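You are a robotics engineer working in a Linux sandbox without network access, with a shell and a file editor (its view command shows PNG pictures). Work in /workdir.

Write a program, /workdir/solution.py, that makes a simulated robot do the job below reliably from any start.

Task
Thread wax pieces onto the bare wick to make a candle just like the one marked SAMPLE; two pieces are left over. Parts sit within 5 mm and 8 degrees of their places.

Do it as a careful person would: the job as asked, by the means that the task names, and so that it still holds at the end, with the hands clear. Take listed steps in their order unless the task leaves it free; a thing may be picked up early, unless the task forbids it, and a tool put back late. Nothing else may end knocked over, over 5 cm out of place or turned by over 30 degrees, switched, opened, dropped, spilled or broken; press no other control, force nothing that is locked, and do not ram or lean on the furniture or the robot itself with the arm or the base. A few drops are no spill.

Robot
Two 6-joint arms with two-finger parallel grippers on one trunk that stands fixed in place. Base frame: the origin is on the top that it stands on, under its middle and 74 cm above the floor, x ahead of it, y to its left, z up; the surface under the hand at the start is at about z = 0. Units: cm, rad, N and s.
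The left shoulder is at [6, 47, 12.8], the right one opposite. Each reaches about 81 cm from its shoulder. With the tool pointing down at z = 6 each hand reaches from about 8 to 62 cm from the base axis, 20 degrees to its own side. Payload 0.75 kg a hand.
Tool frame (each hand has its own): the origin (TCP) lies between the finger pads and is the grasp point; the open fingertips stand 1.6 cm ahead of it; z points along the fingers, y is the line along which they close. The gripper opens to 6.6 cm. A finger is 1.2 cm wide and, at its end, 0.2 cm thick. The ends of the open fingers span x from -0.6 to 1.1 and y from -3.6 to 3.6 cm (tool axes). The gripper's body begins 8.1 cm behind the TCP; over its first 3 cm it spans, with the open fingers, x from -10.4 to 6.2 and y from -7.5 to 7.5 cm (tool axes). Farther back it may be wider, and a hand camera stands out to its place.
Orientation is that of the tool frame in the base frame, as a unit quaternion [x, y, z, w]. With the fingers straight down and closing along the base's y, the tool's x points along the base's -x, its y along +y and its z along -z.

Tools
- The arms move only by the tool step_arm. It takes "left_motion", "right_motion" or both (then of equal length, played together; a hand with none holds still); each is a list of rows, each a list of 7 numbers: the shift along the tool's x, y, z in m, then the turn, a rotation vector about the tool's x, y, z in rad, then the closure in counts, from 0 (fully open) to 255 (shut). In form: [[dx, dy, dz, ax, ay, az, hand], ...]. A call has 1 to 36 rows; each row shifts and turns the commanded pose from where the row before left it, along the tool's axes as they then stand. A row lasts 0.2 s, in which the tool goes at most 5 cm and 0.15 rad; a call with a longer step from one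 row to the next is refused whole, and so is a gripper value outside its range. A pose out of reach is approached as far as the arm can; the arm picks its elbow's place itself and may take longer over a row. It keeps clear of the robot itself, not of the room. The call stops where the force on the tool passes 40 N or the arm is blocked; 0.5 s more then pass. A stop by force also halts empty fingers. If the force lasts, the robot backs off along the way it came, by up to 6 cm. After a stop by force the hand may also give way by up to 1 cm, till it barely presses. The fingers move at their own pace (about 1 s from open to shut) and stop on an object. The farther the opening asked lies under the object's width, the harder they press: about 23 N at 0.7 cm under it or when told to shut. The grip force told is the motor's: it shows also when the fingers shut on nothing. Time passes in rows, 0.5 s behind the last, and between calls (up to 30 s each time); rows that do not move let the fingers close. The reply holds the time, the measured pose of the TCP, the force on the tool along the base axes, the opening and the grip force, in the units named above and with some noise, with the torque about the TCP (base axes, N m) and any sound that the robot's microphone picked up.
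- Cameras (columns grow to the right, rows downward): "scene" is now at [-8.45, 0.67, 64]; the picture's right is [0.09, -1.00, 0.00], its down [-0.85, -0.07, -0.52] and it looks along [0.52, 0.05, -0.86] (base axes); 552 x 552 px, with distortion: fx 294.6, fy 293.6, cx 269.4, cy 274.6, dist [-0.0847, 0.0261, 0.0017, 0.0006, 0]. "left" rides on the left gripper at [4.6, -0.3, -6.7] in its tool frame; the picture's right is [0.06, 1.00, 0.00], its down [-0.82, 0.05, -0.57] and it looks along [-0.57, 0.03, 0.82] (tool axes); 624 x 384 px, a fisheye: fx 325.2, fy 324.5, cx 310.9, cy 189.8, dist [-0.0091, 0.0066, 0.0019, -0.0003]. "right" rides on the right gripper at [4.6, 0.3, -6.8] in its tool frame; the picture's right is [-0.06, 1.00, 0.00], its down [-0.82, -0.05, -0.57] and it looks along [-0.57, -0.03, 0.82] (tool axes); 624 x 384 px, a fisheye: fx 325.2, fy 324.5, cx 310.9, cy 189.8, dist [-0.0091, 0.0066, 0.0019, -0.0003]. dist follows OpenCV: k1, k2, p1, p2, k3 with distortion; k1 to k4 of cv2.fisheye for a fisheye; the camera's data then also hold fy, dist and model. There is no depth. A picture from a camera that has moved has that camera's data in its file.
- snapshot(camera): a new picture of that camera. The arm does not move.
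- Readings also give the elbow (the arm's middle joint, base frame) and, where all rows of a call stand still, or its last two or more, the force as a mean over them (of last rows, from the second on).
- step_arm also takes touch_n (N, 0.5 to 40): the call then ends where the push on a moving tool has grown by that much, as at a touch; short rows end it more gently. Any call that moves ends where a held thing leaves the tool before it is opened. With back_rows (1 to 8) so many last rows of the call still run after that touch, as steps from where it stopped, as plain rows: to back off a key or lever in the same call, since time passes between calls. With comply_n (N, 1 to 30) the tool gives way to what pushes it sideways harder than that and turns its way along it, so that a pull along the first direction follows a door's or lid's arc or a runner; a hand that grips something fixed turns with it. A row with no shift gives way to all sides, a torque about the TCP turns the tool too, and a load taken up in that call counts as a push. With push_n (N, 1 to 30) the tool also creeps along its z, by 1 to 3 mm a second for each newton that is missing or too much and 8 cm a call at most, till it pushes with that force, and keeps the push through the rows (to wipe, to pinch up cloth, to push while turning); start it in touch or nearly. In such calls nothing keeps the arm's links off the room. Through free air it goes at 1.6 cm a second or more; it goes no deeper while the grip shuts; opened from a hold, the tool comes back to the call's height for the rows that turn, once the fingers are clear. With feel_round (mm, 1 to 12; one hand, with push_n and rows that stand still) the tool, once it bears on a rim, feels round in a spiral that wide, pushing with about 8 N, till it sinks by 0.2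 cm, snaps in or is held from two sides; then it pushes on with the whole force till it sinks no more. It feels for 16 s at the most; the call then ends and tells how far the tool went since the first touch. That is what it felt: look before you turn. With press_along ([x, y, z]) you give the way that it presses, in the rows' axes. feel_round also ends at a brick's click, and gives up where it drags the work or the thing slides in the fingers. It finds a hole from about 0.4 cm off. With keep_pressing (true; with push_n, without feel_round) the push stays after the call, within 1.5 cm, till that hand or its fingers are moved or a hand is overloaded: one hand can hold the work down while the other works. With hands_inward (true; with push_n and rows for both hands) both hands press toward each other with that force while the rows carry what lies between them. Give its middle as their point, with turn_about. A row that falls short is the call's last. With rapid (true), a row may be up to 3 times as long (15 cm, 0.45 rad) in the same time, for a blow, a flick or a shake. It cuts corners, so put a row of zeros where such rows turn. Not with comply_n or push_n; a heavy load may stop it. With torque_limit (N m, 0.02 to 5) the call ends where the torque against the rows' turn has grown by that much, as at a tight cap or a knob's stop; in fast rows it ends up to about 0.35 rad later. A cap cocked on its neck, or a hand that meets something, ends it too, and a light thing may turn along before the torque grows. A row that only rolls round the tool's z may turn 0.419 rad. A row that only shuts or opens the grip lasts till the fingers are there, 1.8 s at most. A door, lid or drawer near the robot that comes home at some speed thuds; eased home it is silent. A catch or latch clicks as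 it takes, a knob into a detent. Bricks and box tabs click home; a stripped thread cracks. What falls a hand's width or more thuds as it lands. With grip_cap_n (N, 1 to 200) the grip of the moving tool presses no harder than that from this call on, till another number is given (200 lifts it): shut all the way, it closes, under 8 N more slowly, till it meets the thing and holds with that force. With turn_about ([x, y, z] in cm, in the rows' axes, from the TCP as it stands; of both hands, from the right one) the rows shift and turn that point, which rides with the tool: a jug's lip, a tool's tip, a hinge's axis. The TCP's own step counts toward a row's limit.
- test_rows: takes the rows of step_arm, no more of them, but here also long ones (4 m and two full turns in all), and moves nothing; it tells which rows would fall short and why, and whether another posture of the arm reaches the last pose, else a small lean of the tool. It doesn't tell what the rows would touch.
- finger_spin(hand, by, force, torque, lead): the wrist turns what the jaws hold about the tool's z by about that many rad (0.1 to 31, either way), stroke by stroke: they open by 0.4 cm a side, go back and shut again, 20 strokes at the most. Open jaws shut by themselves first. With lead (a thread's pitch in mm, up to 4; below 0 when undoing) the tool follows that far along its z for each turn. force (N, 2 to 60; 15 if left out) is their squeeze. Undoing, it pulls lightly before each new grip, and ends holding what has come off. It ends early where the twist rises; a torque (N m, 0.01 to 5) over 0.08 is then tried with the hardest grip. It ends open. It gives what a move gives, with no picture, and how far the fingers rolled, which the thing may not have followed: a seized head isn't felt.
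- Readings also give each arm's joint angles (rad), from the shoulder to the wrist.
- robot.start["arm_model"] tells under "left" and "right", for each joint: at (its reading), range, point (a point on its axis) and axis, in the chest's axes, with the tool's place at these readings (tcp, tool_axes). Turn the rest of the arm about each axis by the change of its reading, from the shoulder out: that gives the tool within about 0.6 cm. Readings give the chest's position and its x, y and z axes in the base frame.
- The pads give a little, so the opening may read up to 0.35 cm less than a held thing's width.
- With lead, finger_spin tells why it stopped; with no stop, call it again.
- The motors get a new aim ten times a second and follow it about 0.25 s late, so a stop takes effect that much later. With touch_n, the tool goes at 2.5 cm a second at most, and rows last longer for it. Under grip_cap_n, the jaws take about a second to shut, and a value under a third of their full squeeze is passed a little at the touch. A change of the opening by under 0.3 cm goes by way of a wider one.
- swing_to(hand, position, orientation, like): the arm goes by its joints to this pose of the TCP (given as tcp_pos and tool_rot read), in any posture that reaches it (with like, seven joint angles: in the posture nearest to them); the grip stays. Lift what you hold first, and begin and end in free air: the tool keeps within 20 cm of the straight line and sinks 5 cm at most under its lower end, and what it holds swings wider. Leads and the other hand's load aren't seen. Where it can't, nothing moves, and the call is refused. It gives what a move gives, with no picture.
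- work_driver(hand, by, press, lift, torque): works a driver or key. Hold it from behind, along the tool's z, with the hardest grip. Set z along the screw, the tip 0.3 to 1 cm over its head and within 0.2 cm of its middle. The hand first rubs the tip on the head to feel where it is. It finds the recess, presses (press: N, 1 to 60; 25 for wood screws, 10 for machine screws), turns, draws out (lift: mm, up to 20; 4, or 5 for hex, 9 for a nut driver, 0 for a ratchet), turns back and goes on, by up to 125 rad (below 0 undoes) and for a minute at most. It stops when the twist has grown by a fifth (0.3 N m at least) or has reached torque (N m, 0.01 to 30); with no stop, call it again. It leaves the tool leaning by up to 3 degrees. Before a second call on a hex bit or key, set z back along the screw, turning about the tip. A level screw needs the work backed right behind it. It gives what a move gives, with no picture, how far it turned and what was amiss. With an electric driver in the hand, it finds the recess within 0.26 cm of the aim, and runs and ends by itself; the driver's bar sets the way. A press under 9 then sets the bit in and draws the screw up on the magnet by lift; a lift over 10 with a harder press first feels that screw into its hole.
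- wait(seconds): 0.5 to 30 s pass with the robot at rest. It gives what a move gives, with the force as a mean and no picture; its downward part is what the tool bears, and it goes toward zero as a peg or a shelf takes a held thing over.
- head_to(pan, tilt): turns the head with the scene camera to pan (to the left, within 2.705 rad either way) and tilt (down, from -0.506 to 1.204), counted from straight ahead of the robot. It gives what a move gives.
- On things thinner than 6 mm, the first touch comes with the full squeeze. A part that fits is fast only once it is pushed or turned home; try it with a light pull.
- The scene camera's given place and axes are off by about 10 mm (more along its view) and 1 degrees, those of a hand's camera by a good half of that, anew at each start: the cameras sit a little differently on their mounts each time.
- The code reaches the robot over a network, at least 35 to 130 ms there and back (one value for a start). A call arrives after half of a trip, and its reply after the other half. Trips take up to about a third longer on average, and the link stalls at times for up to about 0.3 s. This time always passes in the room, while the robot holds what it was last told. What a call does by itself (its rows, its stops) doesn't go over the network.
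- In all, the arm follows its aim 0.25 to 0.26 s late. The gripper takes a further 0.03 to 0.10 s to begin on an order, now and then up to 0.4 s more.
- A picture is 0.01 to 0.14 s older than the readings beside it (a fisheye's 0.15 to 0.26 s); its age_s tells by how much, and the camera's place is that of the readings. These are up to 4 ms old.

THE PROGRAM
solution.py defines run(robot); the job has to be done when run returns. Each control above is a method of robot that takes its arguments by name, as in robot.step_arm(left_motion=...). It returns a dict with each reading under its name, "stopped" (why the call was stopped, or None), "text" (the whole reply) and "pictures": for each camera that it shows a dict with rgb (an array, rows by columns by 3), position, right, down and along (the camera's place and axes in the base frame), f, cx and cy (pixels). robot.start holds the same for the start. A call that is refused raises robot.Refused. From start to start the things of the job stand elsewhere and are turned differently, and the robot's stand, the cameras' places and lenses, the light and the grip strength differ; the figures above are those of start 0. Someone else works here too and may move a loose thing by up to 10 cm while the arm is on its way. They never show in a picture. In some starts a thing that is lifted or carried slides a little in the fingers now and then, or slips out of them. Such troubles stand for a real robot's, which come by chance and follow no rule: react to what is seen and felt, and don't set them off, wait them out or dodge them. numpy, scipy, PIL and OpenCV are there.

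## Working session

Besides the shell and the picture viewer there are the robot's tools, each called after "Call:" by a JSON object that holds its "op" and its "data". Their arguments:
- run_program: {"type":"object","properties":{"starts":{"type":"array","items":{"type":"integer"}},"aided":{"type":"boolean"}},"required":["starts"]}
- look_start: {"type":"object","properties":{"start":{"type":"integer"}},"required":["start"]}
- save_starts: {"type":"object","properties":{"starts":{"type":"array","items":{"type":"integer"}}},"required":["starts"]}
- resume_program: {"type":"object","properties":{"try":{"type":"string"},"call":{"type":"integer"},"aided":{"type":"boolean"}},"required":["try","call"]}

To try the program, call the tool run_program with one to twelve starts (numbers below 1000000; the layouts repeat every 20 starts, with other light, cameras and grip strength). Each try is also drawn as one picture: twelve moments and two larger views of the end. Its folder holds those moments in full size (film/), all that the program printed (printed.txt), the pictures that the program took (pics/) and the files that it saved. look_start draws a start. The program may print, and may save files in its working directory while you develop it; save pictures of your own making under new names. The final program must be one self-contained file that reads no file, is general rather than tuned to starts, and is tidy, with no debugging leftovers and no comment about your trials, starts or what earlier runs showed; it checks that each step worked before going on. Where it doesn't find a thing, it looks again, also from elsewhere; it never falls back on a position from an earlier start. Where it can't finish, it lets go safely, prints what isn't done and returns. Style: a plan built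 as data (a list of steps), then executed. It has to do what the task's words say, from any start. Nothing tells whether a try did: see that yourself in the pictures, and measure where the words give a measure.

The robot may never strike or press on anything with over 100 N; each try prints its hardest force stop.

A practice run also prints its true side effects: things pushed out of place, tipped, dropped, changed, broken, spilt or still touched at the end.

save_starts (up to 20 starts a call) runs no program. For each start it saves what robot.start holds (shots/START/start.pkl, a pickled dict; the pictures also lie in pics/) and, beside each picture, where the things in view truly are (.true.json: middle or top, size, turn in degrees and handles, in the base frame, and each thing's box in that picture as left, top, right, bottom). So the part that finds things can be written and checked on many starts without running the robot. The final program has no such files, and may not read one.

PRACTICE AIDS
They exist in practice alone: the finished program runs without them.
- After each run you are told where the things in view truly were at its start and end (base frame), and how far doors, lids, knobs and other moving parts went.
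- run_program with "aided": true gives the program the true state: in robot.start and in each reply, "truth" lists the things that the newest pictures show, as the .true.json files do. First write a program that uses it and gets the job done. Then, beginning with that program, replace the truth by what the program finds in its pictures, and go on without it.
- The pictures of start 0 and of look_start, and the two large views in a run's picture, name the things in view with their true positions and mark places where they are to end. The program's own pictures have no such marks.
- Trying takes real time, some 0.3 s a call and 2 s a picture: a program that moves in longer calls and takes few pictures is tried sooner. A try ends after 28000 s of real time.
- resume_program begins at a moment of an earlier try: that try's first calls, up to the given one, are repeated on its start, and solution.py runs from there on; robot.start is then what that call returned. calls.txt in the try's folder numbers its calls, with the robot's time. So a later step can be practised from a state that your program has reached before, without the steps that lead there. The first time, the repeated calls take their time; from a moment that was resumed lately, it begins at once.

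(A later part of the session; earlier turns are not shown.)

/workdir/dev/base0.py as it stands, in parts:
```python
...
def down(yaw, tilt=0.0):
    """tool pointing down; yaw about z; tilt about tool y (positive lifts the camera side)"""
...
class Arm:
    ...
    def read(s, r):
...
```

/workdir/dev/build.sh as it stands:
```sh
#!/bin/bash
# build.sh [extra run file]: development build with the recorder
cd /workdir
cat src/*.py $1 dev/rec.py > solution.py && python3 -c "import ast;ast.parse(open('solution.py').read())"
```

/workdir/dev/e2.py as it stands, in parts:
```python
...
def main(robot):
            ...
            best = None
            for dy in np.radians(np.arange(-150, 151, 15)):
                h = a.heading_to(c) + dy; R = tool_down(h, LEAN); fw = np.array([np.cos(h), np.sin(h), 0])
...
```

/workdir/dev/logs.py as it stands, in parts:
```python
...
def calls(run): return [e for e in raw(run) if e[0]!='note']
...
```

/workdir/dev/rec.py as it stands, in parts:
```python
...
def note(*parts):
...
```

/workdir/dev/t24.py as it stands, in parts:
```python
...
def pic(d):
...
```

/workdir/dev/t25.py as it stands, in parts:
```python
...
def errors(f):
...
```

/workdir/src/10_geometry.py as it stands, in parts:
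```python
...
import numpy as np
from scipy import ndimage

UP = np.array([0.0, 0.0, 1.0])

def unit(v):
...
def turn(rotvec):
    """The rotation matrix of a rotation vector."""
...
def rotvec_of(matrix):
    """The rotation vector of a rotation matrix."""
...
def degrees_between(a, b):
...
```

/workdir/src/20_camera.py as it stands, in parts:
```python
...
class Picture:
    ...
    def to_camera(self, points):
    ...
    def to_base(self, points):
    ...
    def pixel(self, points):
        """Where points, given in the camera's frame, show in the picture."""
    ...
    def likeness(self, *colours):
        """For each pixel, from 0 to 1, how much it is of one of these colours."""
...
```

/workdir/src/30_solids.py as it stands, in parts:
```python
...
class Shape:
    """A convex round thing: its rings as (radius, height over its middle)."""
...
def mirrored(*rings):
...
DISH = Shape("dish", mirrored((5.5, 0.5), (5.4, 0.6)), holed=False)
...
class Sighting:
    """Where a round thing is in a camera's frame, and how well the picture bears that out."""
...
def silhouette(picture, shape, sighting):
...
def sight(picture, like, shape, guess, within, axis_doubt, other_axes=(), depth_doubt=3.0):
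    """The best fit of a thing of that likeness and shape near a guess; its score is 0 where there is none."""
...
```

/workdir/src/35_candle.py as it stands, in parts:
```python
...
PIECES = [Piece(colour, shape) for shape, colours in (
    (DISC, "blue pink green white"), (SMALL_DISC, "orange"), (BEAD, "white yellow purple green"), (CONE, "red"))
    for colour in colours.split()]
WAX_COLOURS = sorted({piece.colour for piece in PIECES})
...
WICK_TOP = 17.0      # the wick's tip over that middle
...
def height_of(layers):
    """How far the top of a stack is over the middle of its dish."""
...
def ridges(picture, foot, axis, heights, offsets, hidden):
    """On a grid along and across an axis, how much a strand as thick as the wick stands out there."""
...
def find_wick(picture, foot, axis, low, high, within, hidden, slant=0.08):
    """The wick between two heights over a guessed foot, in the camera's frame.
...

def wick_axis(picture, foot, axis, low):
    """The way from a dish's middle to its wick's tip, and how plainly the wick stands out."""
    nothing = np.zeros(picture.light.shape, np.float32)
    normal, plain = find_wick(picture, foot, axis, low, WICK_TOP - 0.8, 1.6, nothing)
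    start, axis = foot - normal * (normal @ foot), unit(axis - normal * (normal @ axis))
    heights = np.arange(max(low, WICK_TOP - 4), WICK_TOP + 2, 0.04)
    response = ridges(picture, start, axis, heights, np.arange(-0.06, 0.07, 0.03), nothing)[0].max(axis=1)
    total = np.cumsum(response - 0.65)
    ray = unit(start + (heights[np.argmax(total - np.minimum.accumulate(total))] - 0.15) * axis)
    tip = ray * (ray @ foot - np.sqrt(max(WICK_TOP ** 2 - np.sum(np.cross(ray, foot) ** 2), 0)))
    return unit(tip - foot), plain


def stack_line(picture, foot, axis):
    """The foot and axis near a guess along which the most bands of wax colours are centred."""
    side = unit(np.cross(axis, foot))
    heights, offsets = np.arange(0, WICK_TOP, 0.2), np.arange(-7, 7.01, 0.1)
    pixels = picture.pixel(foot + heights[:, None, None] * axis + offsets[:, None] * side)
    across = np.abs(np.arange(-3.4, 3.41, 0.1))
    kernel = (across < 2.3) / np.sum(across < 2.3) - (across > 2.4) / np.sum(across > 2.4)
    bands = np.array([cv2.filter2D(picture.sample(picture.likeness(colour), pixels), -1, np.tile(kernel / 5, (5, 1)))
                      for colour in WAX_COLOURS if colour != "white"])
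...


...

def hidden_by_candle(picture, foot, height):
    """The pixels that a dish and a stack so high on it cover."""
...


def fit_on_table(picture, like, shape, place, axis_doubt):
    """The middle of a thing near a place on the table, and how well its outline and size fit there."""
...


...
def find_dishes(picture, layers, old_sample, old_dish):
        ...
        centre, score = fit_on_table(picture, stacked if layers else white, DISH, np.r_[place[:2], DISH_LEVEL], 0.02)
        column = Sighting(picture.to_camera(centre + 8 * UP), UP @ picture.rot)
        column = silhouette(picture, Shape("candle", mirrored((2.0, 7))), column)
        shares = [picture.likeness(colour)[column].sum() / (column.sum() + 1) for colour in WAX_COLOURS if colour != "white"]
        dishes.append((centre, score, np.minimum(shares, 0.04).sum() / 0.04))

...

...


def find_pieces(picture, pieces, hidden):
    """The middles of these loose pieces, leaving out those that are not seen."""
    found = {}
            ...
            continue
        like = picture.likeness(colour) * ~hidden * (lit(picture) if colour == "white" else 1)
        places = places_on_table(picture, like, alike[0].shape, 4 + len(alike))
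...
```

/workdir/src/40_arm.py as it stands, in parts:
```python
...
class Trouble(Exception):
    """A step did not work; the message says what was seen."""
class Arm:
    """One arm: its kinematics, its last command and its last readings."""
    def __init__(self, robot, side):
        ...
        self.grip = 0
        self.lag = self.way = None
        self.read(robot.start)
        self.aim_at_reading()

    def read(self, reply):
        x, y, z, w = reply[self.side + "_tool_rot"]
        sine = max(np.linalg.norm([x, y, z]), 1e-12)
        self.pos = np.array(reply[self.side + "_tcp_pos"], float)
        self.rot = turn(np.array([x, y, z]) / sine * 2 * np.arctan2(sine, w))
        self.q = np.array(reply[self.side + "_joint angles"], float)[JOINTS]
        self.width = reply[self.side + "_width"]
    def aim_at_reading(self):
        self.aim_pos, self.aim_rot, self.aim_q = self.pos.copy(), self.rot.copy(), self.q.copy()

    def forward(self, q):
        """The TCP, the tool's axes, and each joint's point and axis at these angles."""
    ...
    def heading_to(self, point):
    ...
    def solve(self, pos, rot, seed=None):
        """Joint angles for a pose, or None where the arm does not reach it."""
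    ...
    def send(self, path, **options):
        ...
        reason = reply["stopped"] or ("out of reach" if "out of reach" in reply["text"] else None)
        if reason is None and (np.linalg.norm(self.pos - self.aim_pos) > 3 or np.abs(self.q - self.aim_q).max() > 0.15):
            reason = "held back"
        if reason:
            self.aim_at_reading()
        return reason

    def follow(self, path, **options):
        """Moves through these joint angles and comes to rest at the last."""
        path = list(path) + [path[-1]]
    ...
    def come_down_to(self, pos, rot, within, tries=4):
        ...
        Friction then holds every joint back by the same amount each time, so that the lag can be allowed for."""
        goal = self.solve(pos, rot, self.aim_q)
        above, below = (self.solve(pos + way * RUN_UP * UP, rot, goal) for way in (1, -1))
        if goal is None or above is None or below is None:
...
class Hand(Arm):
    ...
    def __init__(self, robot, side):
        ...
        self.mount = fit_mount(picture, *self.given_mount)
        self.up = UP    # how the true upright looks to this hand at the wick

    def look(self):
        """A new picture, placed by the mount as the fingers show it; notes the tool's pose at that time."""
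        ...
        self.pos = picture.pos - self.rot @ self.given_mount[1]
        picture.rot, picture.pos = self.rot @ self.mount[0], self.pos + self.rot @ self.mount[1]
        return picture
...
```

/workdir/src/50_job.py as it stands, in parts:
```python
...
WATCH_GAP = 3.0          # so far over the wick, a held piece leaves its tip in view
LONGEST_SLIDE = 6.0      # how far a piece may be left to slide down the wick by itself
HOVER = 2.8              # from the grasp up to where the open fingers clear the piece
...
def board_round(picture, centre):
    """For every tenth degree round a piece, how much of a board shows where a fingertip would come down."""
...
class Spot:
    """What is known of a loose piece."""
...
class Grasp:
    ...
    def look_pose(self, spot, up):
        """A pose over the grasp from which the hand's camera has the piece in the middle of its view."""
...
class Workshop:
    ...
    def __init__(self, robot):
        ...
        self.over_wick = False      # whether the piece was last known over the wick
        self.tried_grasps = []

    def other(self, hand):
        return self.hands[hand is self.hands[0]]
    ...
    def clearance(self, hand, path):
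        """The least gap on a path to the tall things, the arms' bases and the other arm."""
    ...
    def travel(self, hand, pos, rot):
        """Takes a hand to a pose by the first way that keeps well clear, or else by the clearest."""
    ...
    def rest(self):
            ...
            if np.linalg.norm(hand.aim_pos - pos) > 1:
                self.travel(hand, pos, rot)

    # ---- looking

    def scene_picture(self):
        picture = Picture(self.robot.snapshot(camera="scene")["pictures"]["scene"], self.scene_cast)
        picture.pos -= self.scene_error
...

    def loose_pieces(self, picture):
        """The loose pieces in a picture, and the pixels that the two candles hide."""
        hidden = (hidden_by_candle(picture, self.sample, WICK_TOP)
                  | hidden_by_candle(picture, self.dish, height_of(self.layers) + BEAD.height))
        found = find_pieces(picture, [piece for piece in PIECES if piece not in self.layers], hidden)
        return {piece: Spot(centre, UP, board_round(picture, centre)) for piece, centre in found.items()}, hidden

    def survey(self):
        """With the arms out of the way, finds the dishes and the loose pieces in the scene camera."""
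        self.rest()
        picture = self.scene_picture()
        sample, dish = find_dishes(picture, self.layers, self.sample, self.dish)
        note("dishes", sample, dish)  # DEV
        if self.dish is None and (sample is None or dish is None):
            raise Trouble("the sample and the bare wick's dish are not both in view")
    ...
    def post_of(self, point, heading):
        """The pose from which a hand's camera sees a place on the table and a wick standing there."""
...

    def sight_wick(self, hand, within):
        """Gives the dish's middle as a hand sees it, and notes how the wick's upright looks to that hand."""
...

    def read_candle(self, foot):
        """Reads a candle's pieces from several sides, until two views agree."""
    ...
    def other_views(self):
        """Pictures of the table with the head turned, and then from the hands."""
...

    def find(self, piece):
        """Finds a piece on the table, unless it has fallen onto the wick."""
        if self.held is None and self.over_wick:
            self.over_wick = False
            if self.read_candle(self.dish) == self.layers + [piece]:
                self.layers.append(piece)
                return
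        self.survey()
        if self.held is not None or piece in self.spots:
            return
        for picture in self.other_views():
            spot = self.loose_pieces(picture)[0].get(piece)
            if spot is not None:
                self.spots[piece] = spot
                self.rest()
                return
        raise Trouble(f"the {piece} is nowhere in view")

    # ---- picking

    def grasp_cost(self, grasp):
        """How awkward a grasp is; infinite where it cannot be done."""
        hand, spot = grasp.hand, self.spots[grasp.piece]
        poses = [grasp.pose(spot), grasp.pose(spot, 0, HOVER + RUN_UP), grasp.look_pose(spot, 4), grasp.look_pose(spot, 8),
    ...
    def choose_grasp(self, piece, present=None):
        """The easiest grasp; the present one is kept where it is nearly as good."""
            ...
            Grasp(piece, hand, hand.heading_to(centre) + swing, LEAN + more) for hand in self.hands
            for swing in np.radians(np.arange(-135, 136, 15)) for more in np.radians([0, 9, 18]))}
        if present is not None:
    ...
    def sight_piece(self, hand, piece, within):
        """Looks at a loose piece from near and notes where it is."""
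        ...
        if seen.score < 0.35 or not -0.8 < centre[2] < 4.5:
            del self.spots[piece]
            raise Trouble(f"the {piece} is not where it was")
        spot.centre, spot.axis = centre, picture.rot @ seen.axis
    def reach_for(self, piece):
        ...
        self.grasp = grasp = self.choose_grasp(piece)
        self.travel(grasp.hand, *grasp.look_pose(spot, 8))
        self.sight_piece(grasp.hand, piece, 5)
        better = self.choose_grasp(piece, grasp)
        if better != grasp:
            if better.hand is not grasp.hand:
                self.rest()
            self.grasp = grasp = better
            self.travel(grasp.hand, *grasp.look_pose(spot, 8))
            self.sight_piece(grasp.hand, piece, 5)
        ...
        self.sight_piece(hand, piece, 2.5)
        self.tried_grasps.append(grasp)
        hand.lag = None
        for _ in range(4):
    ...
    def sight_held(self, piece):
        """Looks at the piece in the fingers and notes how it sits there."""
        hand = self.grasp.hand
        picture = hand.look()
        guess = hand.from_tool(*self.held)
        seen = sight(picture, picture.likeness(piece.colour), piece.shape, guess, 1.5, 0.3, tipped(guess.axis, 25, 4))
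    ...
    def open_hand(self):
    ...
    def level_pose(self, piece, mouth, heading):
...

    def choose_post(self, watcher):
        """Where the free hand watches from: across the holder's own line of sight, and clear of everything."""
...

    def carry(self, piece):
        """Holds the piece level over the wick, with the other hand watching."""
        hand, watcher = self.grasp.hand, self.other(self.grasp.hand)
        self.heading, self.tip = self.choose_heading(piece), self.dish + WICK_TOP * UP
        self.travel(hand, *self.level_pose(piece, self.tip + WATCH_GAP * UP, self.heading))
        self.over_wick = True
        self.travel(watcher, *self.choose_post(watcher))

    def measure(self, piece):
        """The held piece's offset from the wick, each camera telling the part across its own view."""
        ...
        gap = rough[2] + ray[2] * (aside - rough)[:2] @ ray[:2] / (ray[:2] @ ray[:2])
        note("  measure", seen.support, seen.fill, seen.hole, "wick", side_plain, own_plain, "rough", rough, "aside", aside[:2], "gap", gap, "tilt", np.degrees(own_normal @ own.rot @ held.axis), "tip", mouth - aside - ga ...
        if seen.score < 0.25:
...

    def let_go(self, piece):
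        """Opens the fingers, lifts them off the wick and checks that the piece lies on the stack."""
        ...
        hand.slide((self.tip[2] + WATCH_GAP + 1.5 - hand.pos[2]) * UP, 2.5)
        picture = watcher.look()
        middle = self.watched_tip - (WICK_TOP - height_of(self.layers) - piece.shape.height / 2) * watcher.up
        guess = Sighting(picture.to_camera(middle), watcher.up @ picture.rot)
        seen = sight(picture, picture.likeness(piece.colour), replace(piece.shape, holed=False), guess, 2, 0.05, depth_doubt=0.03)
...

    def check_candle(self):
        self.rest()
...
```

```bash
cd /workdir && awk '/== thread orange/,/== let_go orange/' runs/011_start3/notes.txt | grep -v "  held" | sed 's/rough.*aside/aside/' | cut -c1-150; grep -B1 -A1 "TROUBLE" runs/011_start10/notes.txt runs/011_start1/notes.txt runs/011_start9/notes.txt -h | grep "piece\|TROUB" | cut -c1-120; grep -h survey runs/011_start10/notes.txt | grep -o "yellow bead [^]]*\]\|orange small disc [^]]*\]" | uniq | tr '\n' ' '
```

```text
 282 == thread orange small disc
 283   dish 0.76 0.93 [31.2  -5.96  1.2 ] [-0.01 -0.02  1.  ] wick 0.59
 285   measure 0.76 0.93 1.00 wick 0.41 0.74 aside [-0.45 -0.03] gap 3.62 tilt -3.40 tip [31.63 -5.57 17.1 ]
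 286   come down 0 [ 0.22 -0.13 -0.37] lag [ -8. -33.  35.   4. -25.  -9.] [-1 -1  1 -1 -1 -1]
 287   come down 0 [-0.01  0.08 -0.11] lag [ -9. -31.  30.   8. -23.  -9.] [-1 -1  1 -1 -1 -1]
 288   come down 1 [ 0.03 -0.09 -0.06] lag [ -9. -36.  38.   8. -28. -15.] [-1 -1  1 -1 -1 -1]
 289   come down 2 [-0.1   0.01  0.03] lag [-10. -33.  33.   6. -25. -13.] [-1 -1  1 -1 -1 -1]
 291   measure 0.90 0.95 0.78 wick 0.39 0.76 aside [ 0.13 -0.09] gap 0.67 tilt 0.44 tip [31.64 -5.62 16.98]
 292   come down 0 [-0.02  0.03  0.04] lag [-10. -29.  27.   7. -19. -15.] [-1 -1  1 -1 -1 -1]
 294   measure 0.95 0.95 0.99 wick 0.36 0.73 aside [ 0.22 -0.12] gap 0.63 tilt 0.16 tip [31.62 -5.55 16.95]
 295   come down 0 [ 0.07  0.06 -0.04] lag [ -8. -29.  26.   4. -18. -13.] [-1 -1  1 -1 -1 -1]
 296   come down 1 [-0.02 -0.08 -0.07] lag [ -9. -34.  33.   5. -24. -10.] [-1 -1  1 -1 -1 -1]
 297   come down 2 [0.   0.07 0.06] lag [ -8. -31.  30.   4. -23.  -8.] [-1 -1  1 -1 -1 -1]
 299   measure 0.92 0.95 0.95 wick 0.35 0.74 aside [0.19 0.03] gap 0.64 tilt -0.17 tip [31.64 -5.59 16.98]
 300   come down 0 [ 0.05  0.03 -0.  ] lag [ -8. -29.  25.   6. -17. -13.] [-1 -1  1 -1 -1 -1]
 302   measure 0.88 0.95 1.00 wick 0.38 0.73 aside [ 0.17 -0.02] gap 0.60 tilt 0.13 tip [31.67 -5.62 17.01]
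 303   come down 0 [ 0.06 -0.   -0.07] lag [ -8. -29.  24.   6. -15.  -9.] [-1 -1  1 -1 -1 -1]
 305   measure 0.90 0.95 1.00 wick 0.37 0.74 aside [ 0.28 -0.13] gap 0.67 tilt -0.68 tip [31.66 -5.57 16.94]
 306   come down 0 [-0.01 -0.03  0.12] lag [ -8. -31.  30.   6. -20.  -9.] [-1 -1  1 -1 -1 -1]
 307   come down 1 [ 0.09 -0.02  0.05] lag [ -8. -32.  32.  10. -21. -13.] [-1 -1  1 -1 -1 -1]
 309   measure 0.92 0.95 1.00 wick 0.35 0.74 aside [ 0.27 -0.07] gap 0.60 tilt 0.05 tip [31.62 -5.58 16.96]
 310   come down 0 [ 0.03  0.08 -0.03] lag [ -7. -31.  30.   7. -22. -11.] [-1 -1  1 -1 -1 -1]
 312   measure 0.85 0.93 1.00 wick 0.34 0.71 aside [0.15 0.03] gap 0.60 tilt -0.43 tip [31.64 -5.62 16.95]
 315   measure 0.88 0.94 1.00 wick 0.31 0.74 aside [0.2 0. ] gap 0.03 tilt -0.04 tip [31.65 -5.62 16.98]
 315   try on -0.35 gap 0.03 turned 0.44
 318   measure 0.88 0.95 1.00 wick 0.25 0.74 aside [ 0.11 -0.03] gap -0.58 tilt 0.19 tip [31.68 -5.61 16.95]
 318   try on -1.20 gap -0.58 turned 0.53
 321   measure 0.90 0.96 0.28 wick 0.21 0.69 aside [ 0.17 -0.03] gap -1.19 tilt -0.09 tip [31.59 -5.48 17.07]
 321   try on -1.30 gap -1.19 turned 0.96
 322 == let_go orange small disc
 156   piece 0.43 0.81 0.73 [ 38.14 -15.33   1.88] [ 0.35 -0.07  0.93]
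 156 TROUBLE reach_for the yellow bead is not where it was
 170   piece 0.41 0.84 0.28 [ 38.21 -15.35   1.78] [0.33 0.02 0.94]
 170 TROUBLE reach_for the yellow bead is not where it was
 299   piece 0.74 0.47 1.00 [ 31.17 -42.2    0.72] [ 0.02 -0.02  1.  ]
 299 TROUBLE reach_for the orange small disc is not where it was
 282   piece 0.58 0.47 1.00 [ 40.08 -35.61   0.8 ] [0.04 0.04 1.  ]
 282 TROUBLE reach_for the orange small disc is not where it was
 255   piece 0.50 0.73 0.39 [ 43.54 -21.16   1.22] [0.29 0.   0.96]
 255 TROUBLE reach_for the orange small disc is not where it was
orange small disc [ 29. -41.] yellow bead [ 36. -15.] orange small disc [ 30. -40.] yellow bead [ 37. -14.] orange small disc [ 30. -40.] yellow bead [ 37. -14.] orange small disc [ 30. -40.] yellow bead [ 37. -14.] orange small disc [ 30. -40.] yellow bead [ 37. -14.] orange small disc [ 30. -40.] yellow bead [ 37. -14.] orange small disc [ 30. -40.] yellow bead [ 37. -14.] orange small disc [ 30. -40.] 
```

```bash
cd /workdir/dev && python3 - <<'E'
from logs import *; from lib import *
for run in ('011_start5','013_start6','013_start13','013_start17','008_start0'):
    C=calls(run)
    class R: start=C[0][2]
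    for side in ('left','right'):
        h=Arm(R,side);E=[];A=[]
        for n,kw,r in C:
            if n=='step_arm' and side+'_motion' in kw:
                h.read(r);p,rot=h.forward(h.q)[:2];E.append(p-h.pos);A.append(rotvec_of(rot@h.rot.T))
        E=np.array(E);print(run,side,E.mean(0),np.abs(E).max(0),np.degrees(np.abs(A).max()).round(2))
print(C[0][2]['arm_model']['left'])
E
grep "come down" ../runs/011_start3/notes.txt | awk 'NR%9==1' | cut -c1-100
```

```text
011_start5 left [-0.01 -0.01  0.  ] [0.05 0.07 0.05] 0.21
011_start5 right [-0.02 -0.01 -0.01] [0.07 0.07 0.08] 0.17
013_start6 left [ 0.01 -0.01 -0.01] [0.04 0.05 0.04] 0.15
013_start6 right [ 0.01  0.01 -0.02] [0.07 0.04 0.07] 0.19
013_start13 left [-0.   -0.01 -0.01] [0.04 0.04 0.06] 0.18
013_start13 right [ 0.    0.01 -0.02] [0.04 0.03 0.07] 0.13
013_start17 left [-0.01 -0.01  0.01] [0.04 0.04 0.07] 0.19
013_start17 right [-0.01 -0.    0.  ] [0.03 0.04 0.08] 0.2
008_start0 left [ 0.01 -0.01 -0.02] [0.05 0.04 0.08] 0.15
008_start0 right [ 0.01 -0.   -0.01] [0.03 0.04 0.02] 0.12
{'at': [0.72606, 0.20089, 0.0, 1.3542, 0.0007, 1.60797, 0.72117], 'range': [[-3.05433, 3.05433], [-1.81514, 1.22173], [0.0, 0.0], [0.03491, 3.10669], [-3.05433, 3.05433], [-1.8326, 2.19911], [-3.05433, 3.05433]], 'point': [[6.0, 47.0, -4.8], [6.0, 47.0, 0.0], [6.0, 47.0, 0.0], [14.84, 39.15, 28.21], [29.79, 25.87, 28.53], [37.27, 19.23, 28.68], [37.1, 19.38, 18.21]], 'axis': [[0.0, 0.0, -1.0], [0.664, 0.7477, 0.0], [0.0, 0.0, 0.0], [0.664, 0.7477, 0.0], [-0.7477, 0.6639, -0.0157], [0.664, 0.7477, -0.0007], [0.0165, -0.0137, 0.9998]], 'slides': [False, False, False, False, False, False, False], 'tcp': [36.95, 19.51, 8.71], 'tool_axes': [[-0.9999, 0.0041, 0.0157], [0.0043, 0.9999, 0.0136], [-0.0157, 0.0137, -0.9998]]}
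  22   come down 0 [ 0.37 -0.09 -0.09] lag [ -7.   8.   1.  21.  -5. -10.] [-1  1  1 -1 -1  1]
  73   come down 1 [-0.03  0.01 -0.06] lag [ -4. -29.  20.   1. -14.  -4.] [-1 -1  1 -1 -1 -1]
 119   come down 1 [-0.01 -0.05  0.17] lag [ -9. -24.  15.   7.  -9. -15.] [-1 -1  1 -1 -1 -1]
 166   come down 0 [ 0.06 -0.08  0.01] lag [ -9. -32.  30.   8. -21. -17.] [-1 -1  1 -1 -1 -1]
 210   come down 0 [-0.03 -0.04  0.17] lag [-10. -31.  31.   6. -24. -10.] [-1 -1  1 -1 -1 -1]
 252   come down 2 [ 0.05 -0.09 -0.17] lag [-8.  8.  4.  8. -4. -8.] [-1  1  1 -1 -1 -1]
 296   come down 1 [-0.02 -0.08 -0.07] lag [ -9. -34.  33.   5. -24. -10.] [-1 -1  1 -1 -1 -1]
 348   come down 0 [ 0.28 -0.15 -0.31] lag [ -7. -32.  34.   2. -22.  -8.] [-1 -1  1 -1 -1 -1]
 367   come down 0 [ 0.06  0.01 -0.04] lag [ -4. -31.  29.   2. -20.  -4.] [-1 -1  1 -1 -1 -1]
```

```bash
cd /workdir && cp -r src src_old2 && python3 - <<'E'
import re
def sub(f,a,b):
    s=open('src/'+f).read();assert s.count(a)==1,(f,a,s.count(a));open('src/'+f,'w').write(s.replace(a,b))
sub('10_geometry.py',"from scipy import ndimage\n","from scipy import ndimage\nfrom scipy.spatial.transform import Rotation\n")
# ---- wick tip
s=open('src/35_candle.py').read()
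a=s.index('def wick_axis');b=s.index('def stack_line')
s=s[:a]+'''def wick_axis(picture, foot, axis, low):
    """The way from a dish's middle to its wick's tip, and how plainly the wick stands out.

    The tip is where the strand no longer stands out or no longer has the colour that it has lower down."""
    nothing = np.zeros(picture.light.shape, np.float32)
    normal, plain = find_wick(picture, foot, axis, low, WICK_TOP - 0.8, 1.6, nothing)
    start, axis = foot - normal * (normal @ foot), unit(axis - normal * (normal @ axis))
    heights, offsets = np.arange(max(low, WICK_TOP - 6), WICK_TOP + 2.3, 0.04), np.arange(-0.06, 0.07, 0.03)
    response, side = ridges(picture, start, axis, heights, offsets, nothing)
    strip = picture.sample(picture.root, picture.pixel(start + heights[:, None, None] * axis + 1.5 * offsets[:, None] * side))
    colour = np.median(strip[heights < max(low + 1, WICK_TOP - 2.5)], axis=0)
    change = ndimage.gaussian_filter1d(strip, 1.0, axis=0) - colour
    change -= 0.6 * unit(colour) * np.sum(change * unit(colour), axis=2, keepdims=True)
    unlike = np.tanh(np.sqrt(np.sum(change ** 2, axis=2).mean(axis=1)) / 2)
    total = np.cumsum((response.max(axis=1) - 0.4 - 0.7 * unlike) * (heights > WICK_TOP - 4))
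    ray = unit(start + (heights[np.argmax(total - np.minimum.accumulate(total))] - 0.1) * axis)
    tip = ray * (ray @ foot - np.sqrt(max(WICK_TOP ** 2 - np.sum(np.cross(ray, foot) ** 2), 0)))
    return unit(tip - foot), plain


'''+s[b:]
a=s.index('def hidden_by_candle');b=s.index('def fit_on_table')
s=s[:a]+'''def covered_by(picture, foot, radius, height):
    """The pixels that an upright cylinder covers."""
    middle = Sighting(picture.to_camera(foot + height / 2 * UP), UP @ picture.rot)
    if middle.centre[2] < 0.3 * np.linalg.norm(middle.centre):
        return np.zeros(picture.light.shape, bool)
    return silhouette(picture, Shape("cylinder", mirrored((radius, height / 2))), middle)


'''+s[b:]
s=s.replace('''        column = Sighting(picture.to_camera(centre + 8 * UP), UP @ picture.rot)
        column = silhouette(picture, Shape("candle", mirrored((2.0, 7))), column)
''','''        column = covered_by(picture, centre + UP, 2.0, 14)
''')
s=s.replace('''"""The middles of these loose pieces, leaving out those that are not seen."""''','''"""The middles of these loose pieces, leaving out those that are not seen; hidden has a mask for each colour."""''')
s=s.replace("like = picture.likeness(colour) * ~hidden * (","like = picture.likeness(colour) * ~hidden[colour] * (")
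open('src/35_candle.py','w').write(s)
# ---- arm
sub('40_arm.py','''        x, y, z, w = reply[self.side + "_tool_rot"]
        sine = max(np.linalg.norm([x, y, z]), 1e-12)
        self.pos = np.array(reply[self.side + "_tcp_pos"], float)
        self.rot = turn(np.array([x, y, z]) / sine * 2 * np.arctan2(sine, w))
''','''        self.pos = np.array(reply[self.side + "_tcp_pos"], float)
        self.rot = Rotation.from_quat(reply[self.side + "_tool_rot"]).as_matrix()
''')
sub('40_arm.py','''        self.aim_pos, self.aim_rot, self.aim_q = self.pos.copy(), self.rot.copy(), self.q.copy()
''','''        """Takes the readings for the commanded pose, which is near enough until it is pinned down again."""
        self.aim_pos, self.aim_rot, self.aim_q = self.pos.copy(), self.rot.copy(), self.q.copy()
        self.adrift = True

    def pin_down(self):
        """Commands the present aim outright, since rows only count from the command before."""
        self.read(self.robot.swing_to(hand=self.side, position=self.aim_pos.tolist(),
                                      orientation=Rotation.from_matrix(self.aim_rot).as_quat().tolist(),
                                      like=np.insert(self.aim_q, 2, 0).tolist()))
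        self.adrift = False
        note("  pinned", self.side, self.pos - self.aim_pos, ((self.q - self.aim_q) * 1000).round())  # DEV
''')
sub('40_arm.py','''        if reason is None and (np.linalg.norm(self.pos - self.aim_pos) > 3 or np.abs(self.q - self.aim_q).max() > 0.15):
            reason = "held back"
        if reason:
            self.aim_at_reading()
        return reason
''','''        if reason:
            self.aim_at_reading()
        elif np.linalg.norm(self.pos - self.aim_pos) > 3.5 or np.abs(self.q - self.aim_q).max() > 0.15:
            return "held back"
        return reason
''')
sub('40_arm.py','''        self.lag = self.way = None
        self.read''','''        self.lag = self.way = None
        self.creep = np.zeros(3)    # from where the joints read at the end of a move to where the hand then settles
        self.read''')
sub('40_arm.py','''        goal = self.solve(pos, rot, self.aim_q)
''','''        pos = pos - self.creep
        goal = self.solve(pos, rot, self.aim_q)
''')
sub('40_arm.py','''        picture.rot, picture.pos = self.rot @ self.mount[0]''','''        self.creep = np.clip(self.pos - self.forward(self.q)[0], -0.3, 0.3)
        picture.rot, picture.pos = self.rot @ self.mount[0]''')
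sub('40_arm.py','''        self.up = UP    # how the true upright looks to this hand at the wick
''','''        self.up = UP          # how the true upright looks to this hand at the wick
        self.uprights = []    # and how it looked from each heading so far
''')
# ---- job
J='50_job.py'
sub(J,'''                self.travel(hand, pos, rot)

    # ---- looking''','''                self.travel(hand, pos, rot)
            if hand.adrift:
                note("  before pin", hand.side, hand.pos - hand.aim_pos)  # DEV
                hand.pin_down()

    # ---- looking''')
s=open('src/'+J).read()
a=s.index('    def loose_pieces');b=s.index('    def survey')
s=s[:a]+'''    def loose_pieces(self, picture):
        """The loose pieces in a picture, and the pixels that the two candles hide."""
        sample, stack = (covered_by(picture, foot, 3.6, height) for foot, height in (
            (self.sample, WICK_TOP), (self.dish, height_of(self.layers) + 0.5)))
        hidden = {colour: sample | stack * any(piece.colour == colour for piece in self.layers) for colour in WAX_COLOURS}
        for foot in (self.sample, self.dish):
            hidden["white"] |= covered_by(picture, foot - 0.6 * UP, DISH.radius + 0.3, 1.2)
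        for piece, centre in self.misses:
            if sum(other == piece and np.linalg.norm(centre - place) < 3 for other, place in self.misses) > 1:
                hidden[piece.colour] |= covered_by(picture, centre - UP, 3.5, 2)
        found = find_pieces(picture, [piece for piece in PIECES if piece not in self.layers], hidden)
        return {piece: Spot(centre, UP, board_round(picture, centre)) for piece, centre in found.items()}, sample | stack

'''+s[b:]
a=s.index('    def sight_wick');b=s.index('    def read_candle')
s=s[:a]+'''    def posts(self, watcher):
        """The headings from which a hand can watch the wick, best first: clear, and across a holder's line of sight."""
        costs = {}
        for swing in np.radians(np.arange(-60, 61, 10)):
            heading = watcher.heading_to(self.dish) + swing
            q = watcher.solve(*self.post_of(self.dish, heading))
            if q is not None:
                amiss = 0 if self.held is None else abs(np.arccos(np.cos(heading - self.heading)) - WATCH_ANGLE)
                costs[heading] = abs(swing) + 6 * amiss - min(self.clearance(watcher, [q]), 4)
        return sorted(costs, key=costs.get)

    def watch_wick(self, watcher, within):
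        """Takes a hand to a post from which the wick looks as it did from another one; gives the dish's middle."""
        like = ["white"] + [piece.colour for piece in self.layers]
        for heading in self.posts(watcher)[:6]:
            self.travel(watcher, *self.post_of(self.dish, heading))
            picture = watcher.look()
            guess = Sighting(picture.to_camera(self.dish), watcher.up @ picture.rot)
            dish = sight(picture, picture.likeness(*like), DISH, guess, within, 0.05)
            if dish.score < 0.35:
                note("  dish", dish.support, dish.fill)  # DEV
                raise Trouble("the wick's dish is not where it was")
            axis, plain = wick_axis(picture, dish.centre, guess.axis, height_of(self.layers) + 0.3)
            foot, up = picture.to_base(dish.centre), picture.rot @ axis
            note("  dish", dish.support, dish.fill, foot, up, "wick", plain)  # DEV
            if plain > 0.3 and degrees_between(up, UP) < 12:
                watcher.uprights.append((heading, up))
                if any(abs(heading - old) > 0.1 and degrees_between(up, seen) < 1.3 for old, seen in watcher.uprights):
                    watcher.up, self.watched_tip = up, foot + WICK_TOP * up
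                    return foot
        raise Trouble("no upright wick shows on the dish")

    def find_wick_dish(self):
        """Both hands look at the dish from near, which also tells how far off the scene camera is."""
        error = (self.dish - np.mean([self.watch_wick(hand, 7) for hand in self.hands], axis=0)) * [1, 1, 0]
        self.scene_error += error
        self.dish, self.sample, self.spots = self.dish - error, self.sample - error, {}

    def check_stack(self, piece, watcher):
        """Counts a piece as threaded where the watching hand sees it on top of the stack."""
        picture = watcher.look()
        middle = self.watched_tip - (WICK_TOP - height_of(self.layers) - piece.shape.height / 2) * watcher.up
        guess = Sighting(picture.to_camera(middle), watcher.up @ picture.rot)
        seen = sight(picture, picture.likeness(piece.colour), replace(piece.shape, holed=False), guess, 2, 0.05, depth_doubt=0.03)
        note("  top", seen.support, seen.fill, picture.rot @ (seen.centre - guess.centre))  # DEV
        if seen.score > 0.3 and np.linalg.norm(seen.centre - guess.centre) < 1.0:
            self.layers.append(piece)
            self.over_wick = False
        return piece in self.layers

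'''+s[b:]
a=s.index('    def find(self');b=s.index('    # ---- picking')
s=s[:a]+'''    def find(self, piece):
        """Finds a piece on the table, unless it is in the fingers or has come to lie on the stack."""
        self.survey()
        if self.held is not None:
            return
        if self.over_wick:
            for watcher in self.hands:
                self.watch_wick(watcher, 4)
                if self.check_stack(piece, watcher):
                    return
                self.rest()
            self.over_wick = False
        if piece in self.spots:
            return
        for picture in self.other_views():
            spot = self.loose_pieces(picture)[0].get(piece)
            if spot is not None:
                self.spots[piece] = spot
                return self.rest()
        self.misses.clear()
        raise Trouble(f"the {piece} is nowhere in view")

'''+s[b:]
a=s.index('    def choose_post');b=s.index('    def measure')
s=s[:a]+'''    def carry(self, piece):
        """Holds the piece level over the wick."""
        self.heading, self.tip = self.choose_heading(piece), self.dish + WICK_TOP * UP
        self.over_wick = True
        self.travel(self.grasp.hand, *self.level_pose(piece, self.tip + WATCH_GAP * UP, self.heading))

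'''+s[b:]
a=s.index('        picture = watcher.look()\n        middle = self.watched_tip - (WICK_TOP - height_of(self.layers) - piece.shape.height / 2) * watcher.up\n',s.index('    def let_go'));b=s.index('    def check_candle')
s=s[:a]+'''        if not self.check_stack(piece, self.other(hand)):
            raise Trouble(f"the {piece} does not show on top of the stack")

'''+s[b:]
open('src/'+J,'w').write(s)
sub(J,'''        hand, watcher = self.grasp.hand, self.other(self.grasp.hand)
        self.open_hand()''','''        hand = self.grasp.hand
        self.open_hand()''')
sub(J,'''        hand, watcher = self.grasp.hand, self.other(self.grasp.hand)
        self.watched_tip = self.sight_wick(watcher, 4) + WICK_TOP * watcher.up
''','''        hand = self.grasp.hand
        self.watch_wick(self.other(hand), 4)
''')
sub(J,"        self.tried_grasps = []\n","        self.tried_grasps = []\n        self.misses = []            # the pieces and places at which a near look found nothing\n")
sub(J,"            del self.spots[piece]\n","            self.misses.append((piece, self.spots.pop(piece).centre))\n")
sub(J,"np.arange(-135, 136, 15)","np.arange(-150, 151, 15)")
sub(J,"LONGEST_SLIDE = 6.0 ","WATCH_ANGLE = np.radians(130)    # between the headings of the hand that holds and the one that watches\nLONGEST_SLIDE = 6.0 ")
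sub(J,'''        self.travel(grasp.hand, *grasp.look_pose(spot, 8))
        self.sight_piece(grasp.hand, piece, 5)
        better = self.choose_grasp(piece, grasp)
''','''        self.travel(grasp.hand, *grasp.look_pose(spot, 8))
        try:
            self.sight_piece(grasp.hand, piece, 5)
            better = self.choose_grasp(piece, grasp)
        finally:
            self.tried_grasps.append(grasp)
''')
sub(J,'''            self.grasp = grasp = better
''','''            self.grasp = self.tried_grasps[-1] = grasp = better
''')
sub(J,'''        self.tried_grasps.append(grasp)
        hand.lag = None''','''        hand.lag = None''')
sub(J,'''"tip", mouth - aside - gap * UP)''','''"creep", hand.creep, "tip", mouth - aside - gap * UP)''')
E
cat > dev/t27.py <<'E'
from t25 import *
A=np.array([d['rot']@wick_axis(pic(d),d['dish'],UP@d['rot'],0.9)[0] for d in D])
import t25
t25.to_axis=lambda p,h:A[h]
it=iter(range(1000));E,H=errors(lambda p:next(it));print((E>0.7).sum(),(E>1.3).sum(),(E>2.5).sum())
ok=bad=0;worst=[]
for i,d in enumerate(D):
    for j,e in enumerate(D):
        if (d['st'],d['cam'])==(e['st'],e['cam']) and abs(abs(d['swing']-e['swing'])-12)<1:
            if degrees_between(A[i],A[j])<1.3: ok+=1;worst.append(E[i])
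            else: bad+=1
print(ok,bad,np.sort(worst)[-8:])
E
cd dev && python3 t27.py; ./build.sh
```

```text
24 10 3
274 46 [1.25 1.28 1.28 1.5  1.53 1.61 1.61 2.  ]
```

Call:
{"op": "run_program", "data": {"starts": [3,7,8,10,12,13,14,15,16,17,18,19], "aided": true}}

```text
start 3: the program ran to its end; ended at 590 s after 349 calls; force stops 0; side effects: none; picture: runs/016_start3/film.png
truly, at the start (base frame, cm): wick dish middle [31.1, -6.1, 8.9], turned 57.0 degrees; blue wax disc middle [9.7, -24.8, 0.8], turned 54.0 degrees; white wax bead middle [44.0, -2.3, 1.1], turned -120.0 degrees; pink wax disc middle [48.0, 18.5, 0.8], turned 122.0 degrees; yellow wax bead middle [17.9, -7.7, 1.1], turned -97.0 degrees; green wax disc middle [5.6, 21.2, 0.8], turned 39.0 degrees; purple wax bead middle [28.3, -19.2, 2.0], turned 154.0 degrees; orange wax disc middle [9.2, 1.5, 0.8], turned 79.0 degrees; red wax cone middle [5.2, 30.0, 1.1], turned 180.0 degrees; white wax disc middle [32.4, 8.9, 1.7], turned -91.0 degrees; wax board middle [26.1, 15.4, 0.5], turned -91.0 degrees; colour board middle [25.6, -26.6, 0.5], turned -94.0 degrees; sample candle middle [49.8, -21.0, 8.9], turned -106.0 degrees; green wax bead middle [18.7, -32.6, 2.0], turned -94.0 degrees
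truly, at the end (base frame, cm): wick dish middle [31.0, -6.1, 8.9], turned 57.0 degrees; blue wax disc middle [31.1, -6.2, 2.5], turned 93.0 degrees; white wax bead middle [31.1, -6.0, 4.4], turned -129.0 degrees; pink wax disc middle [31.1, -6.0, 6.2], turned 105.0 degrees; yellow wax bead middle [31.1, -6.0, 8.1], turned -82.0 degrees; green wax disc middle [31.1, -6.1, 9.9], turned 108.0 degrees; purple wax bead middle [31.2, -6.0, 11.8], turned -152.0 degrees; orange wax disc middle [31.0, -6.1, 13.6], turned 144.0 degrees; red wax cone middle [31.1, -6.1, 15.5], turned -32.0 degrees; green wax bead middle [18.7, -32.6, 2.0], turned -94.0 degrees; colour board middle [25.6, -26.6, 0.5], turned -94.0 degrees; sample candle middle [49.8, -21.0, 8.9], turned -106.0 degrees; wax board middle [26.1, 15.4, 0.5], turned -91.0 degrees; white wax disc middle [32.4, 8.9, 1.7], turned -91.0 degrees
reach_for: the white bead is not where it was
reach_for: the left arm does not reach that far
The candle matches the sample.

start 7: the program ran to its end; ended at 494 s after 308 calls; force stops 0; side effects: none; picture: runs/016_start7/film.png
truly, at the start (base frame, cm): wick dish middle [27.5, 3.6, 8.9], turned -92.0 degrees; blue wax disc middle [10.6, -5.5, 0.8], turned -104.0 degrees; white wax bead middle [9.3, 25.5, 1.1], turned -168.0 degrees; pink wax disc middle [36.6, 31.0, 1.7], turned -175.0 degrees; yellow wax bead middle [36.1, -14.7, 2.0], turned 175.0 degrees; green wax disc middle [23.6, 34.6, 1.7], turned 25.0 degrees; purple wax bead middle [27.7, -23.6, 2.0], turned -105.0 degrees; orange wax disc middle [44.2, -20.3, 0.8], turned -63.0 degrees; red wax cone middle [11.9, 12.2, 1.1], turned 153.0 degrees; colour board middle [26.5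, -16.0, 0.5], turned -90.0 degrees; white wax disc middle [34.5, 20.2, 1.7], turned -86.0 degrees; green wax bead middle [20.1, -22.4, 2.0], turned -90.0 degrees; wax board middle [27.6, 26.1, 0.5], turned -86.0 degrees; sample candle middle [49.0, 0.4, 8.9], turned -110.0 degrees
truly, at the end (base frame, cm): wick dish middle [27.5, 3.5, 8.9], turned -92.0 degrees; blue wax disc middle [27.4, 3.6, 2.6], turned -144.0 degrees; white wax bead middle [27.5, 3.4, 4.4], turned 150.0 degrees; pink wax disc middle [27.5, 3.5, 6.3], turned -165.0 degrees; yellow wax bead middle [27.5, 3.5, 8.1], turned -120.0 degrees; green wax disc middle [36.1, 30.7, 1.7], turned -40.0 degrees; purple wax bead middle [27.7, -23.6, 2.0], turned -105.0 degrees; orange wax disc middle [44.2, -20.3, 0.8], turned -63.0 degrees; red wax cone middle [11.9, 12.2, 1.1], turned 153.0 degrees; wax board middle [27.6, 26.2, 0.5], turned -86.0 degrees; white wax disc middle [34.4, 20.3, 1.7], turned -86.0 degrees; green wax bead middle [20.1, -22.4, 2.0], turned -90.0 degrees; colour board middle [26.5, -16.0, 0.5], turned -90.0 degrees
thread: the wick does not show under the piece
thread: the wick does not show under the piece
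thread: the wick does not show under the piece
thread: the wick does not show under the piece
thread: the wick does not show under the piece
thread: the wick does not show under the piece
thread: the wick does not show under the piece
get_clear: the left arm fell short (stopped in row 13 (left hand): the held thing left the tool; the commanded pose is now the measured one)
Not done: still to be threaded are the green disc, the purple bead, the orange small disc, the red cone.

start 8: the program ran to its end; ended at 574 s after 367 calls; force stops 0; side effects: none; picture: runs/016_start8/film.png
truly, at the start (base frame, cm): wick dish middle [28.7, 4.5, 8.9], turned -5.0 degrees; blue wax disc middle [18.2, 16.5, 1.7], turned 54.0 degrees; white wax bead middle [4.8, 28.3, 1.1], turned 147.0 degrees; pink wax disc middle [14.7, 29.3, 1.3], turned -174.0 degrees; yellow wax bead middle [31.9, -5.2, 1.7], turned -8.0 degrees; green wax disc middle [29.3, 41.6, 0.8], turned -177.0 degrees; purple wax bead middle [26.5, -26.6, 2.0], turned 178.0 degrees; orange wax disc middle [16.7, 5.3, 0.8], turned -91.0 degrees; red wax cone middle [42.4, 12.3, 1.1], turned 140.0 degrees; white wax disc middle [32.9, 19.6, 1.7], turned -90.0 degrees; wax board middle [26.5, 26.0, 0.5], turned -90.0 degrees; colour board middle [24.2, -16.9, 0.5], turned -84.0 degrees; sample candle middle [49.9, -0.2, 8.9], turned -86.0 degrees; green wax bead middle [18.5, -23.9, 2.0], turned -84.0 degrees
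truly, at the end (base frame, cm): wick dish middle [28.7, 4.5, 8.9], turned -5.0 degrees; blue wax disc middle [28.8, 4.4, 2.5], turned 119.0 degrees; white wax bead middle [28.8, 4.4, 4.4], turned -72.0 degrees; pink wax disc middle [28.8, 4.4, 6.2], turned -69.0 degrees; yellow wax bead middle [28.8, 4.4, 8.1], turned -71.0 degrees; green wax disc middle [28.8, 4.4, 9.9], turned 24.0 degrees; purple wax bead middle [28.7, 4.4, 11.8], turned -93.0 degrees; orange wax disc middle [28.7, 4.5, 13.6], turned -108.0 degrees; red wax cone middle [28.7, 4.6, 15.5], turned 133.0 degrees; wax board middle [26.5, 26.0, 0.5], turned -90.0 degrees; green wax bead middle [18.5, -24.0, 2.0], turned -84.0 degrees; white wax disc middle [32.9, 19.6, 1.7], turned -90.0 degrees; colour board middle [24.2, -16.9, 0.5], turned -84.0 degrees
reach_for: the green disc is not where it was
The candle matches the sample.

start 10: the simulator could not run this start; take another

start 12: the simulator could not run this start; take another

start 13: the simulator could not run this start; take another

start 14: the simulator could not run this start; take another

start 15: the program ran to its end; ended at 548 s after 327 calls; force stops 0; side effects: none; picture: runs/016_start15/film.png
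truly, at the start (base frame, cm): wick dish middle [28.0, 3.5, 8.9], turned 48.0 degrees; blue wax disc middle [30.6, -14.3, 1.7], turned 75.0 degrees; white wax bead middle [12.3, 10.3, 1.1], turned -30.0 degrees; pink wax disc middle [37.4, 41.8, 0.8], turned 140.0 degrees; yellow wax bead middle [6.4, -8.4, 1.1], turned 23.0 degrees; green wax disc middle [21.3, 42.3, 0.8], turned 35.0 degrees; purple wax bead middle [23.6, -32.1, 1.1], turned 157.0 degrees; orange wax disc middle [43.1, 7.1, 0.8], turned 79.0 degrees; red wax cone middle [50.1, 27.7, 1.1], turned -140.0 degrees; white wax disc middle [31.2, 20.7, 1.7], turned -89.0 degrees; colour board middle [25.3, -16.5, 0.5], turned -88.0 degrees; sample candle middle [51.0, -6.6, 8.9], turned -73.0 degrees; wax board middle [24.7, 27.0, 0.5], turned -89.0 degrees; green wax bead middle [19.2, -23.1, 2.0], turned -88.0 degrees
truly, at the end (base frame, cm): wick dish middle [28.0, 3.5, 8.9], turned 48.0 degrees; blue wax disc middle [28.0, 3.5, 2.5], turned 52.0 degrees; white wax bead middle [28.1, 3.4, 4.4], turned -63.0 degrees; pink wax disc middle [28.1, 3.4, 6.2], turned 132.0 degrees; yellow wax bead middle [28.1, 3.4, 8.1], turned -48.0 degrees; green wax disc middle [28.1, 3.4, 9.9], turned 109.0 degrees; purple wax bead middle [28.0, 3.5, 11.8], turned -122.0 degrees; orange wax disc middle [28.0, 3.5, 13.6], turned 82.0 degrees; red wax cone middle [28.0, 3.4, 15.5], turned -144.0 degrees; wax board middle [24.7, 27.0, 0.5], turned -89.0 degrees; white wax disc middle [31.2, 20.7, 1.7], turned -89.0 degrees; green wax bead middle [19.2, -23.1, 2.0], turned -88.0 degrees; colour board middle [25.3, -16.5, 0.5], turned -88.0 degrees
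reach_for: the white bead is not where it was
The candle matches the sample.

start 16: the program ran to its end; ended at 546 s after 328 calls; force stops 0; side effects: none; picture: runs/016_start16/film.png
truly, at the start (base frame, cm): wick dish middle [34.6, 1.3, 8.9], turned -5.0 degrees; blue wax disc middle [39.0, -9.8, 1.4], turned -22.0 degrees; white wax bead middle [23.7, 9.7, 1.6], turned -176.0 degrees; pink wax disc middle [19.6, 0.7, 0.8], turned -136.0 degrees; yellow wax bead middle [31.7, -39.6, 1.1], turned 155.0 degrees; green wax disc middle [13.7, 34.7, 0.8], turned -79.0 degrees; purple wax bead middle [11.2, -12.7, 1.1], turned 105.0 degrees; orange wax disc middle [45.2, 3.1, 0.8], turned 15.0 degrees; red wax cone middle [41.6, 38.2, 1.1], turned 116.0 degrees; white wax disc middle [38.9, 14.3, 1.7], turned -91.0 degrees; wax board middle [32.7, 20.8, 0.5], turned -91.0 degrees; colour board middle [31.5, -21.0, 0.5], turned -90.0 degrees; green wax bead middle [25.1, -27.4, 2.0], turned -90.0 degrees; sample candle middle [52.1, -18.6, 8.9], turned -94.0 degrees
truly, at the end (base frame, cm): wick dish middle [34.6, 1.4, 8.9], turned -5.0 degrees; blue wax disc middle [34.6, 1.3, 2.5], turned -19.0 degrees; white wax bead middle [34.6, 1.3, 4.4], turned -140.0 degrees; pink wax disc middle [34.7, 1.4, 6.2], turned -176.0 degrees; yellow wax bead middle [34.6, 1.4, 8.1], turned -117.0 degrees; green wax disc middle [34.6, 1.4, 9.9], turned 72.0 degrees; purple wax bead middle [34.7, 1.3, 11.8], turned 118.0 degrees; orange wax disc middle [34.5, 1.3, 13.6], turned 66.0 degrees; red wax cone middle [34.6, 1.3, 15.5], turned 119.0 degrees; green wax bead middle [25.1, -27.4, 2.0], turned -90.0 degrees; colour board middle [31.5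, -21.0, 0.5], turned -90.0 degrees; wax board middle [32.7, 20.9, 0.5], turned -92.0 degrees; sample candle middle [52.1, -18.6, 8.9], turned -94.0 degrees; white wax disc middle [38.9, 14.3, 1.7], turned -92.0 degrees
The candle matches the sample.

start 17: the simulator could not run this start; take another

start 18: the simulator could not run this start; take another

start 19: the program ran to its end; ended at 533 s after 332 calls; force stops 0; side effects: none; picture: runs/016_start19/film.png
truly, at the start (base frame, cm): wick dish middle [23.4, 2.2, 8.9], turned -77.0 degrees; blue wax disc middle [24.6, -37.0, 0.8], turned 137.0 degrees; white wax bead middle [1.3, 29.8, 1.1], turned 150.0 degrees; pink wax disc middle [43.1, 11.4, 0.8], turned 18.0 degrees; yellow wax bead middle [25.2, -20.2, 2.0], turned -90.0 degrees; green wax disc middle [41.8, 3.7, 0.8], turned 90.0 degrees; purple wax bead middle [45.5, -25.0, 1.1], turned 117.0 degrees; orange wax disc middle [10.1, -7.1, 0.8], turned 117.0 degrees; red wax cone middle [12.7, 9.7, 1.1], turned -171.0 degrees; white wax disc middle [32.9, 14.6, 1.7], turned -90.0 degrees; sample candle middle [47.8, -12.9, 8.9], turned -78.0 degrees; wax board middle [26.5, 21.0, 0.5], turned -90.0 degrees; colour board middle [25.2, -20.2, 0.5], turned -90.0 degrees; green wax bead middle [18.7, -26.6, 2.0], turned -90.0 degrees
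truly, at the end (base frame, cm): wick dish middle [23.4, 2.2, 8.9], turned -77.0 degrees; blue wax disc middle [23.5, 2.1, 2.5], turned -93.0 degrees; white wax bead middle [23.5, 2.2, 4.4], turned 77.0 degrees; pink wax disc middle [23.5, 2.2, 6.2], turned 7.0 degrees; yellow wax bead middle [23.4, 2.2, 8.1], turned -30.0 degrees; green wax disc middle [23.5, 2.1, 9.9], turned 71.0 degrees; purple wax bead middle [23.4, 2.3, 11.8], turned 129.0 degrees; orange wax disc middle [23.4, 2.2, 13.6], turned 71.0 degrees; red wax cone middle [23.5, 2.2, 15.5], turned -117.0 degrees; green wax bead middle [18.7, -26.6, 2.0], turned -90.0 degrees; wax board middle [26.5, 21.0, 0.5], turned -90.0 degrees; colour board middle [25.2, -20.2, 0.5], turned -90.0 degrees; white wax disc middle [32.9, 14.6, 1.7], turned -90.0 degrees; sample candle middle [47.8, -12.9, 8.9], turned -78.0 degrees
The candle matches the sample.
```

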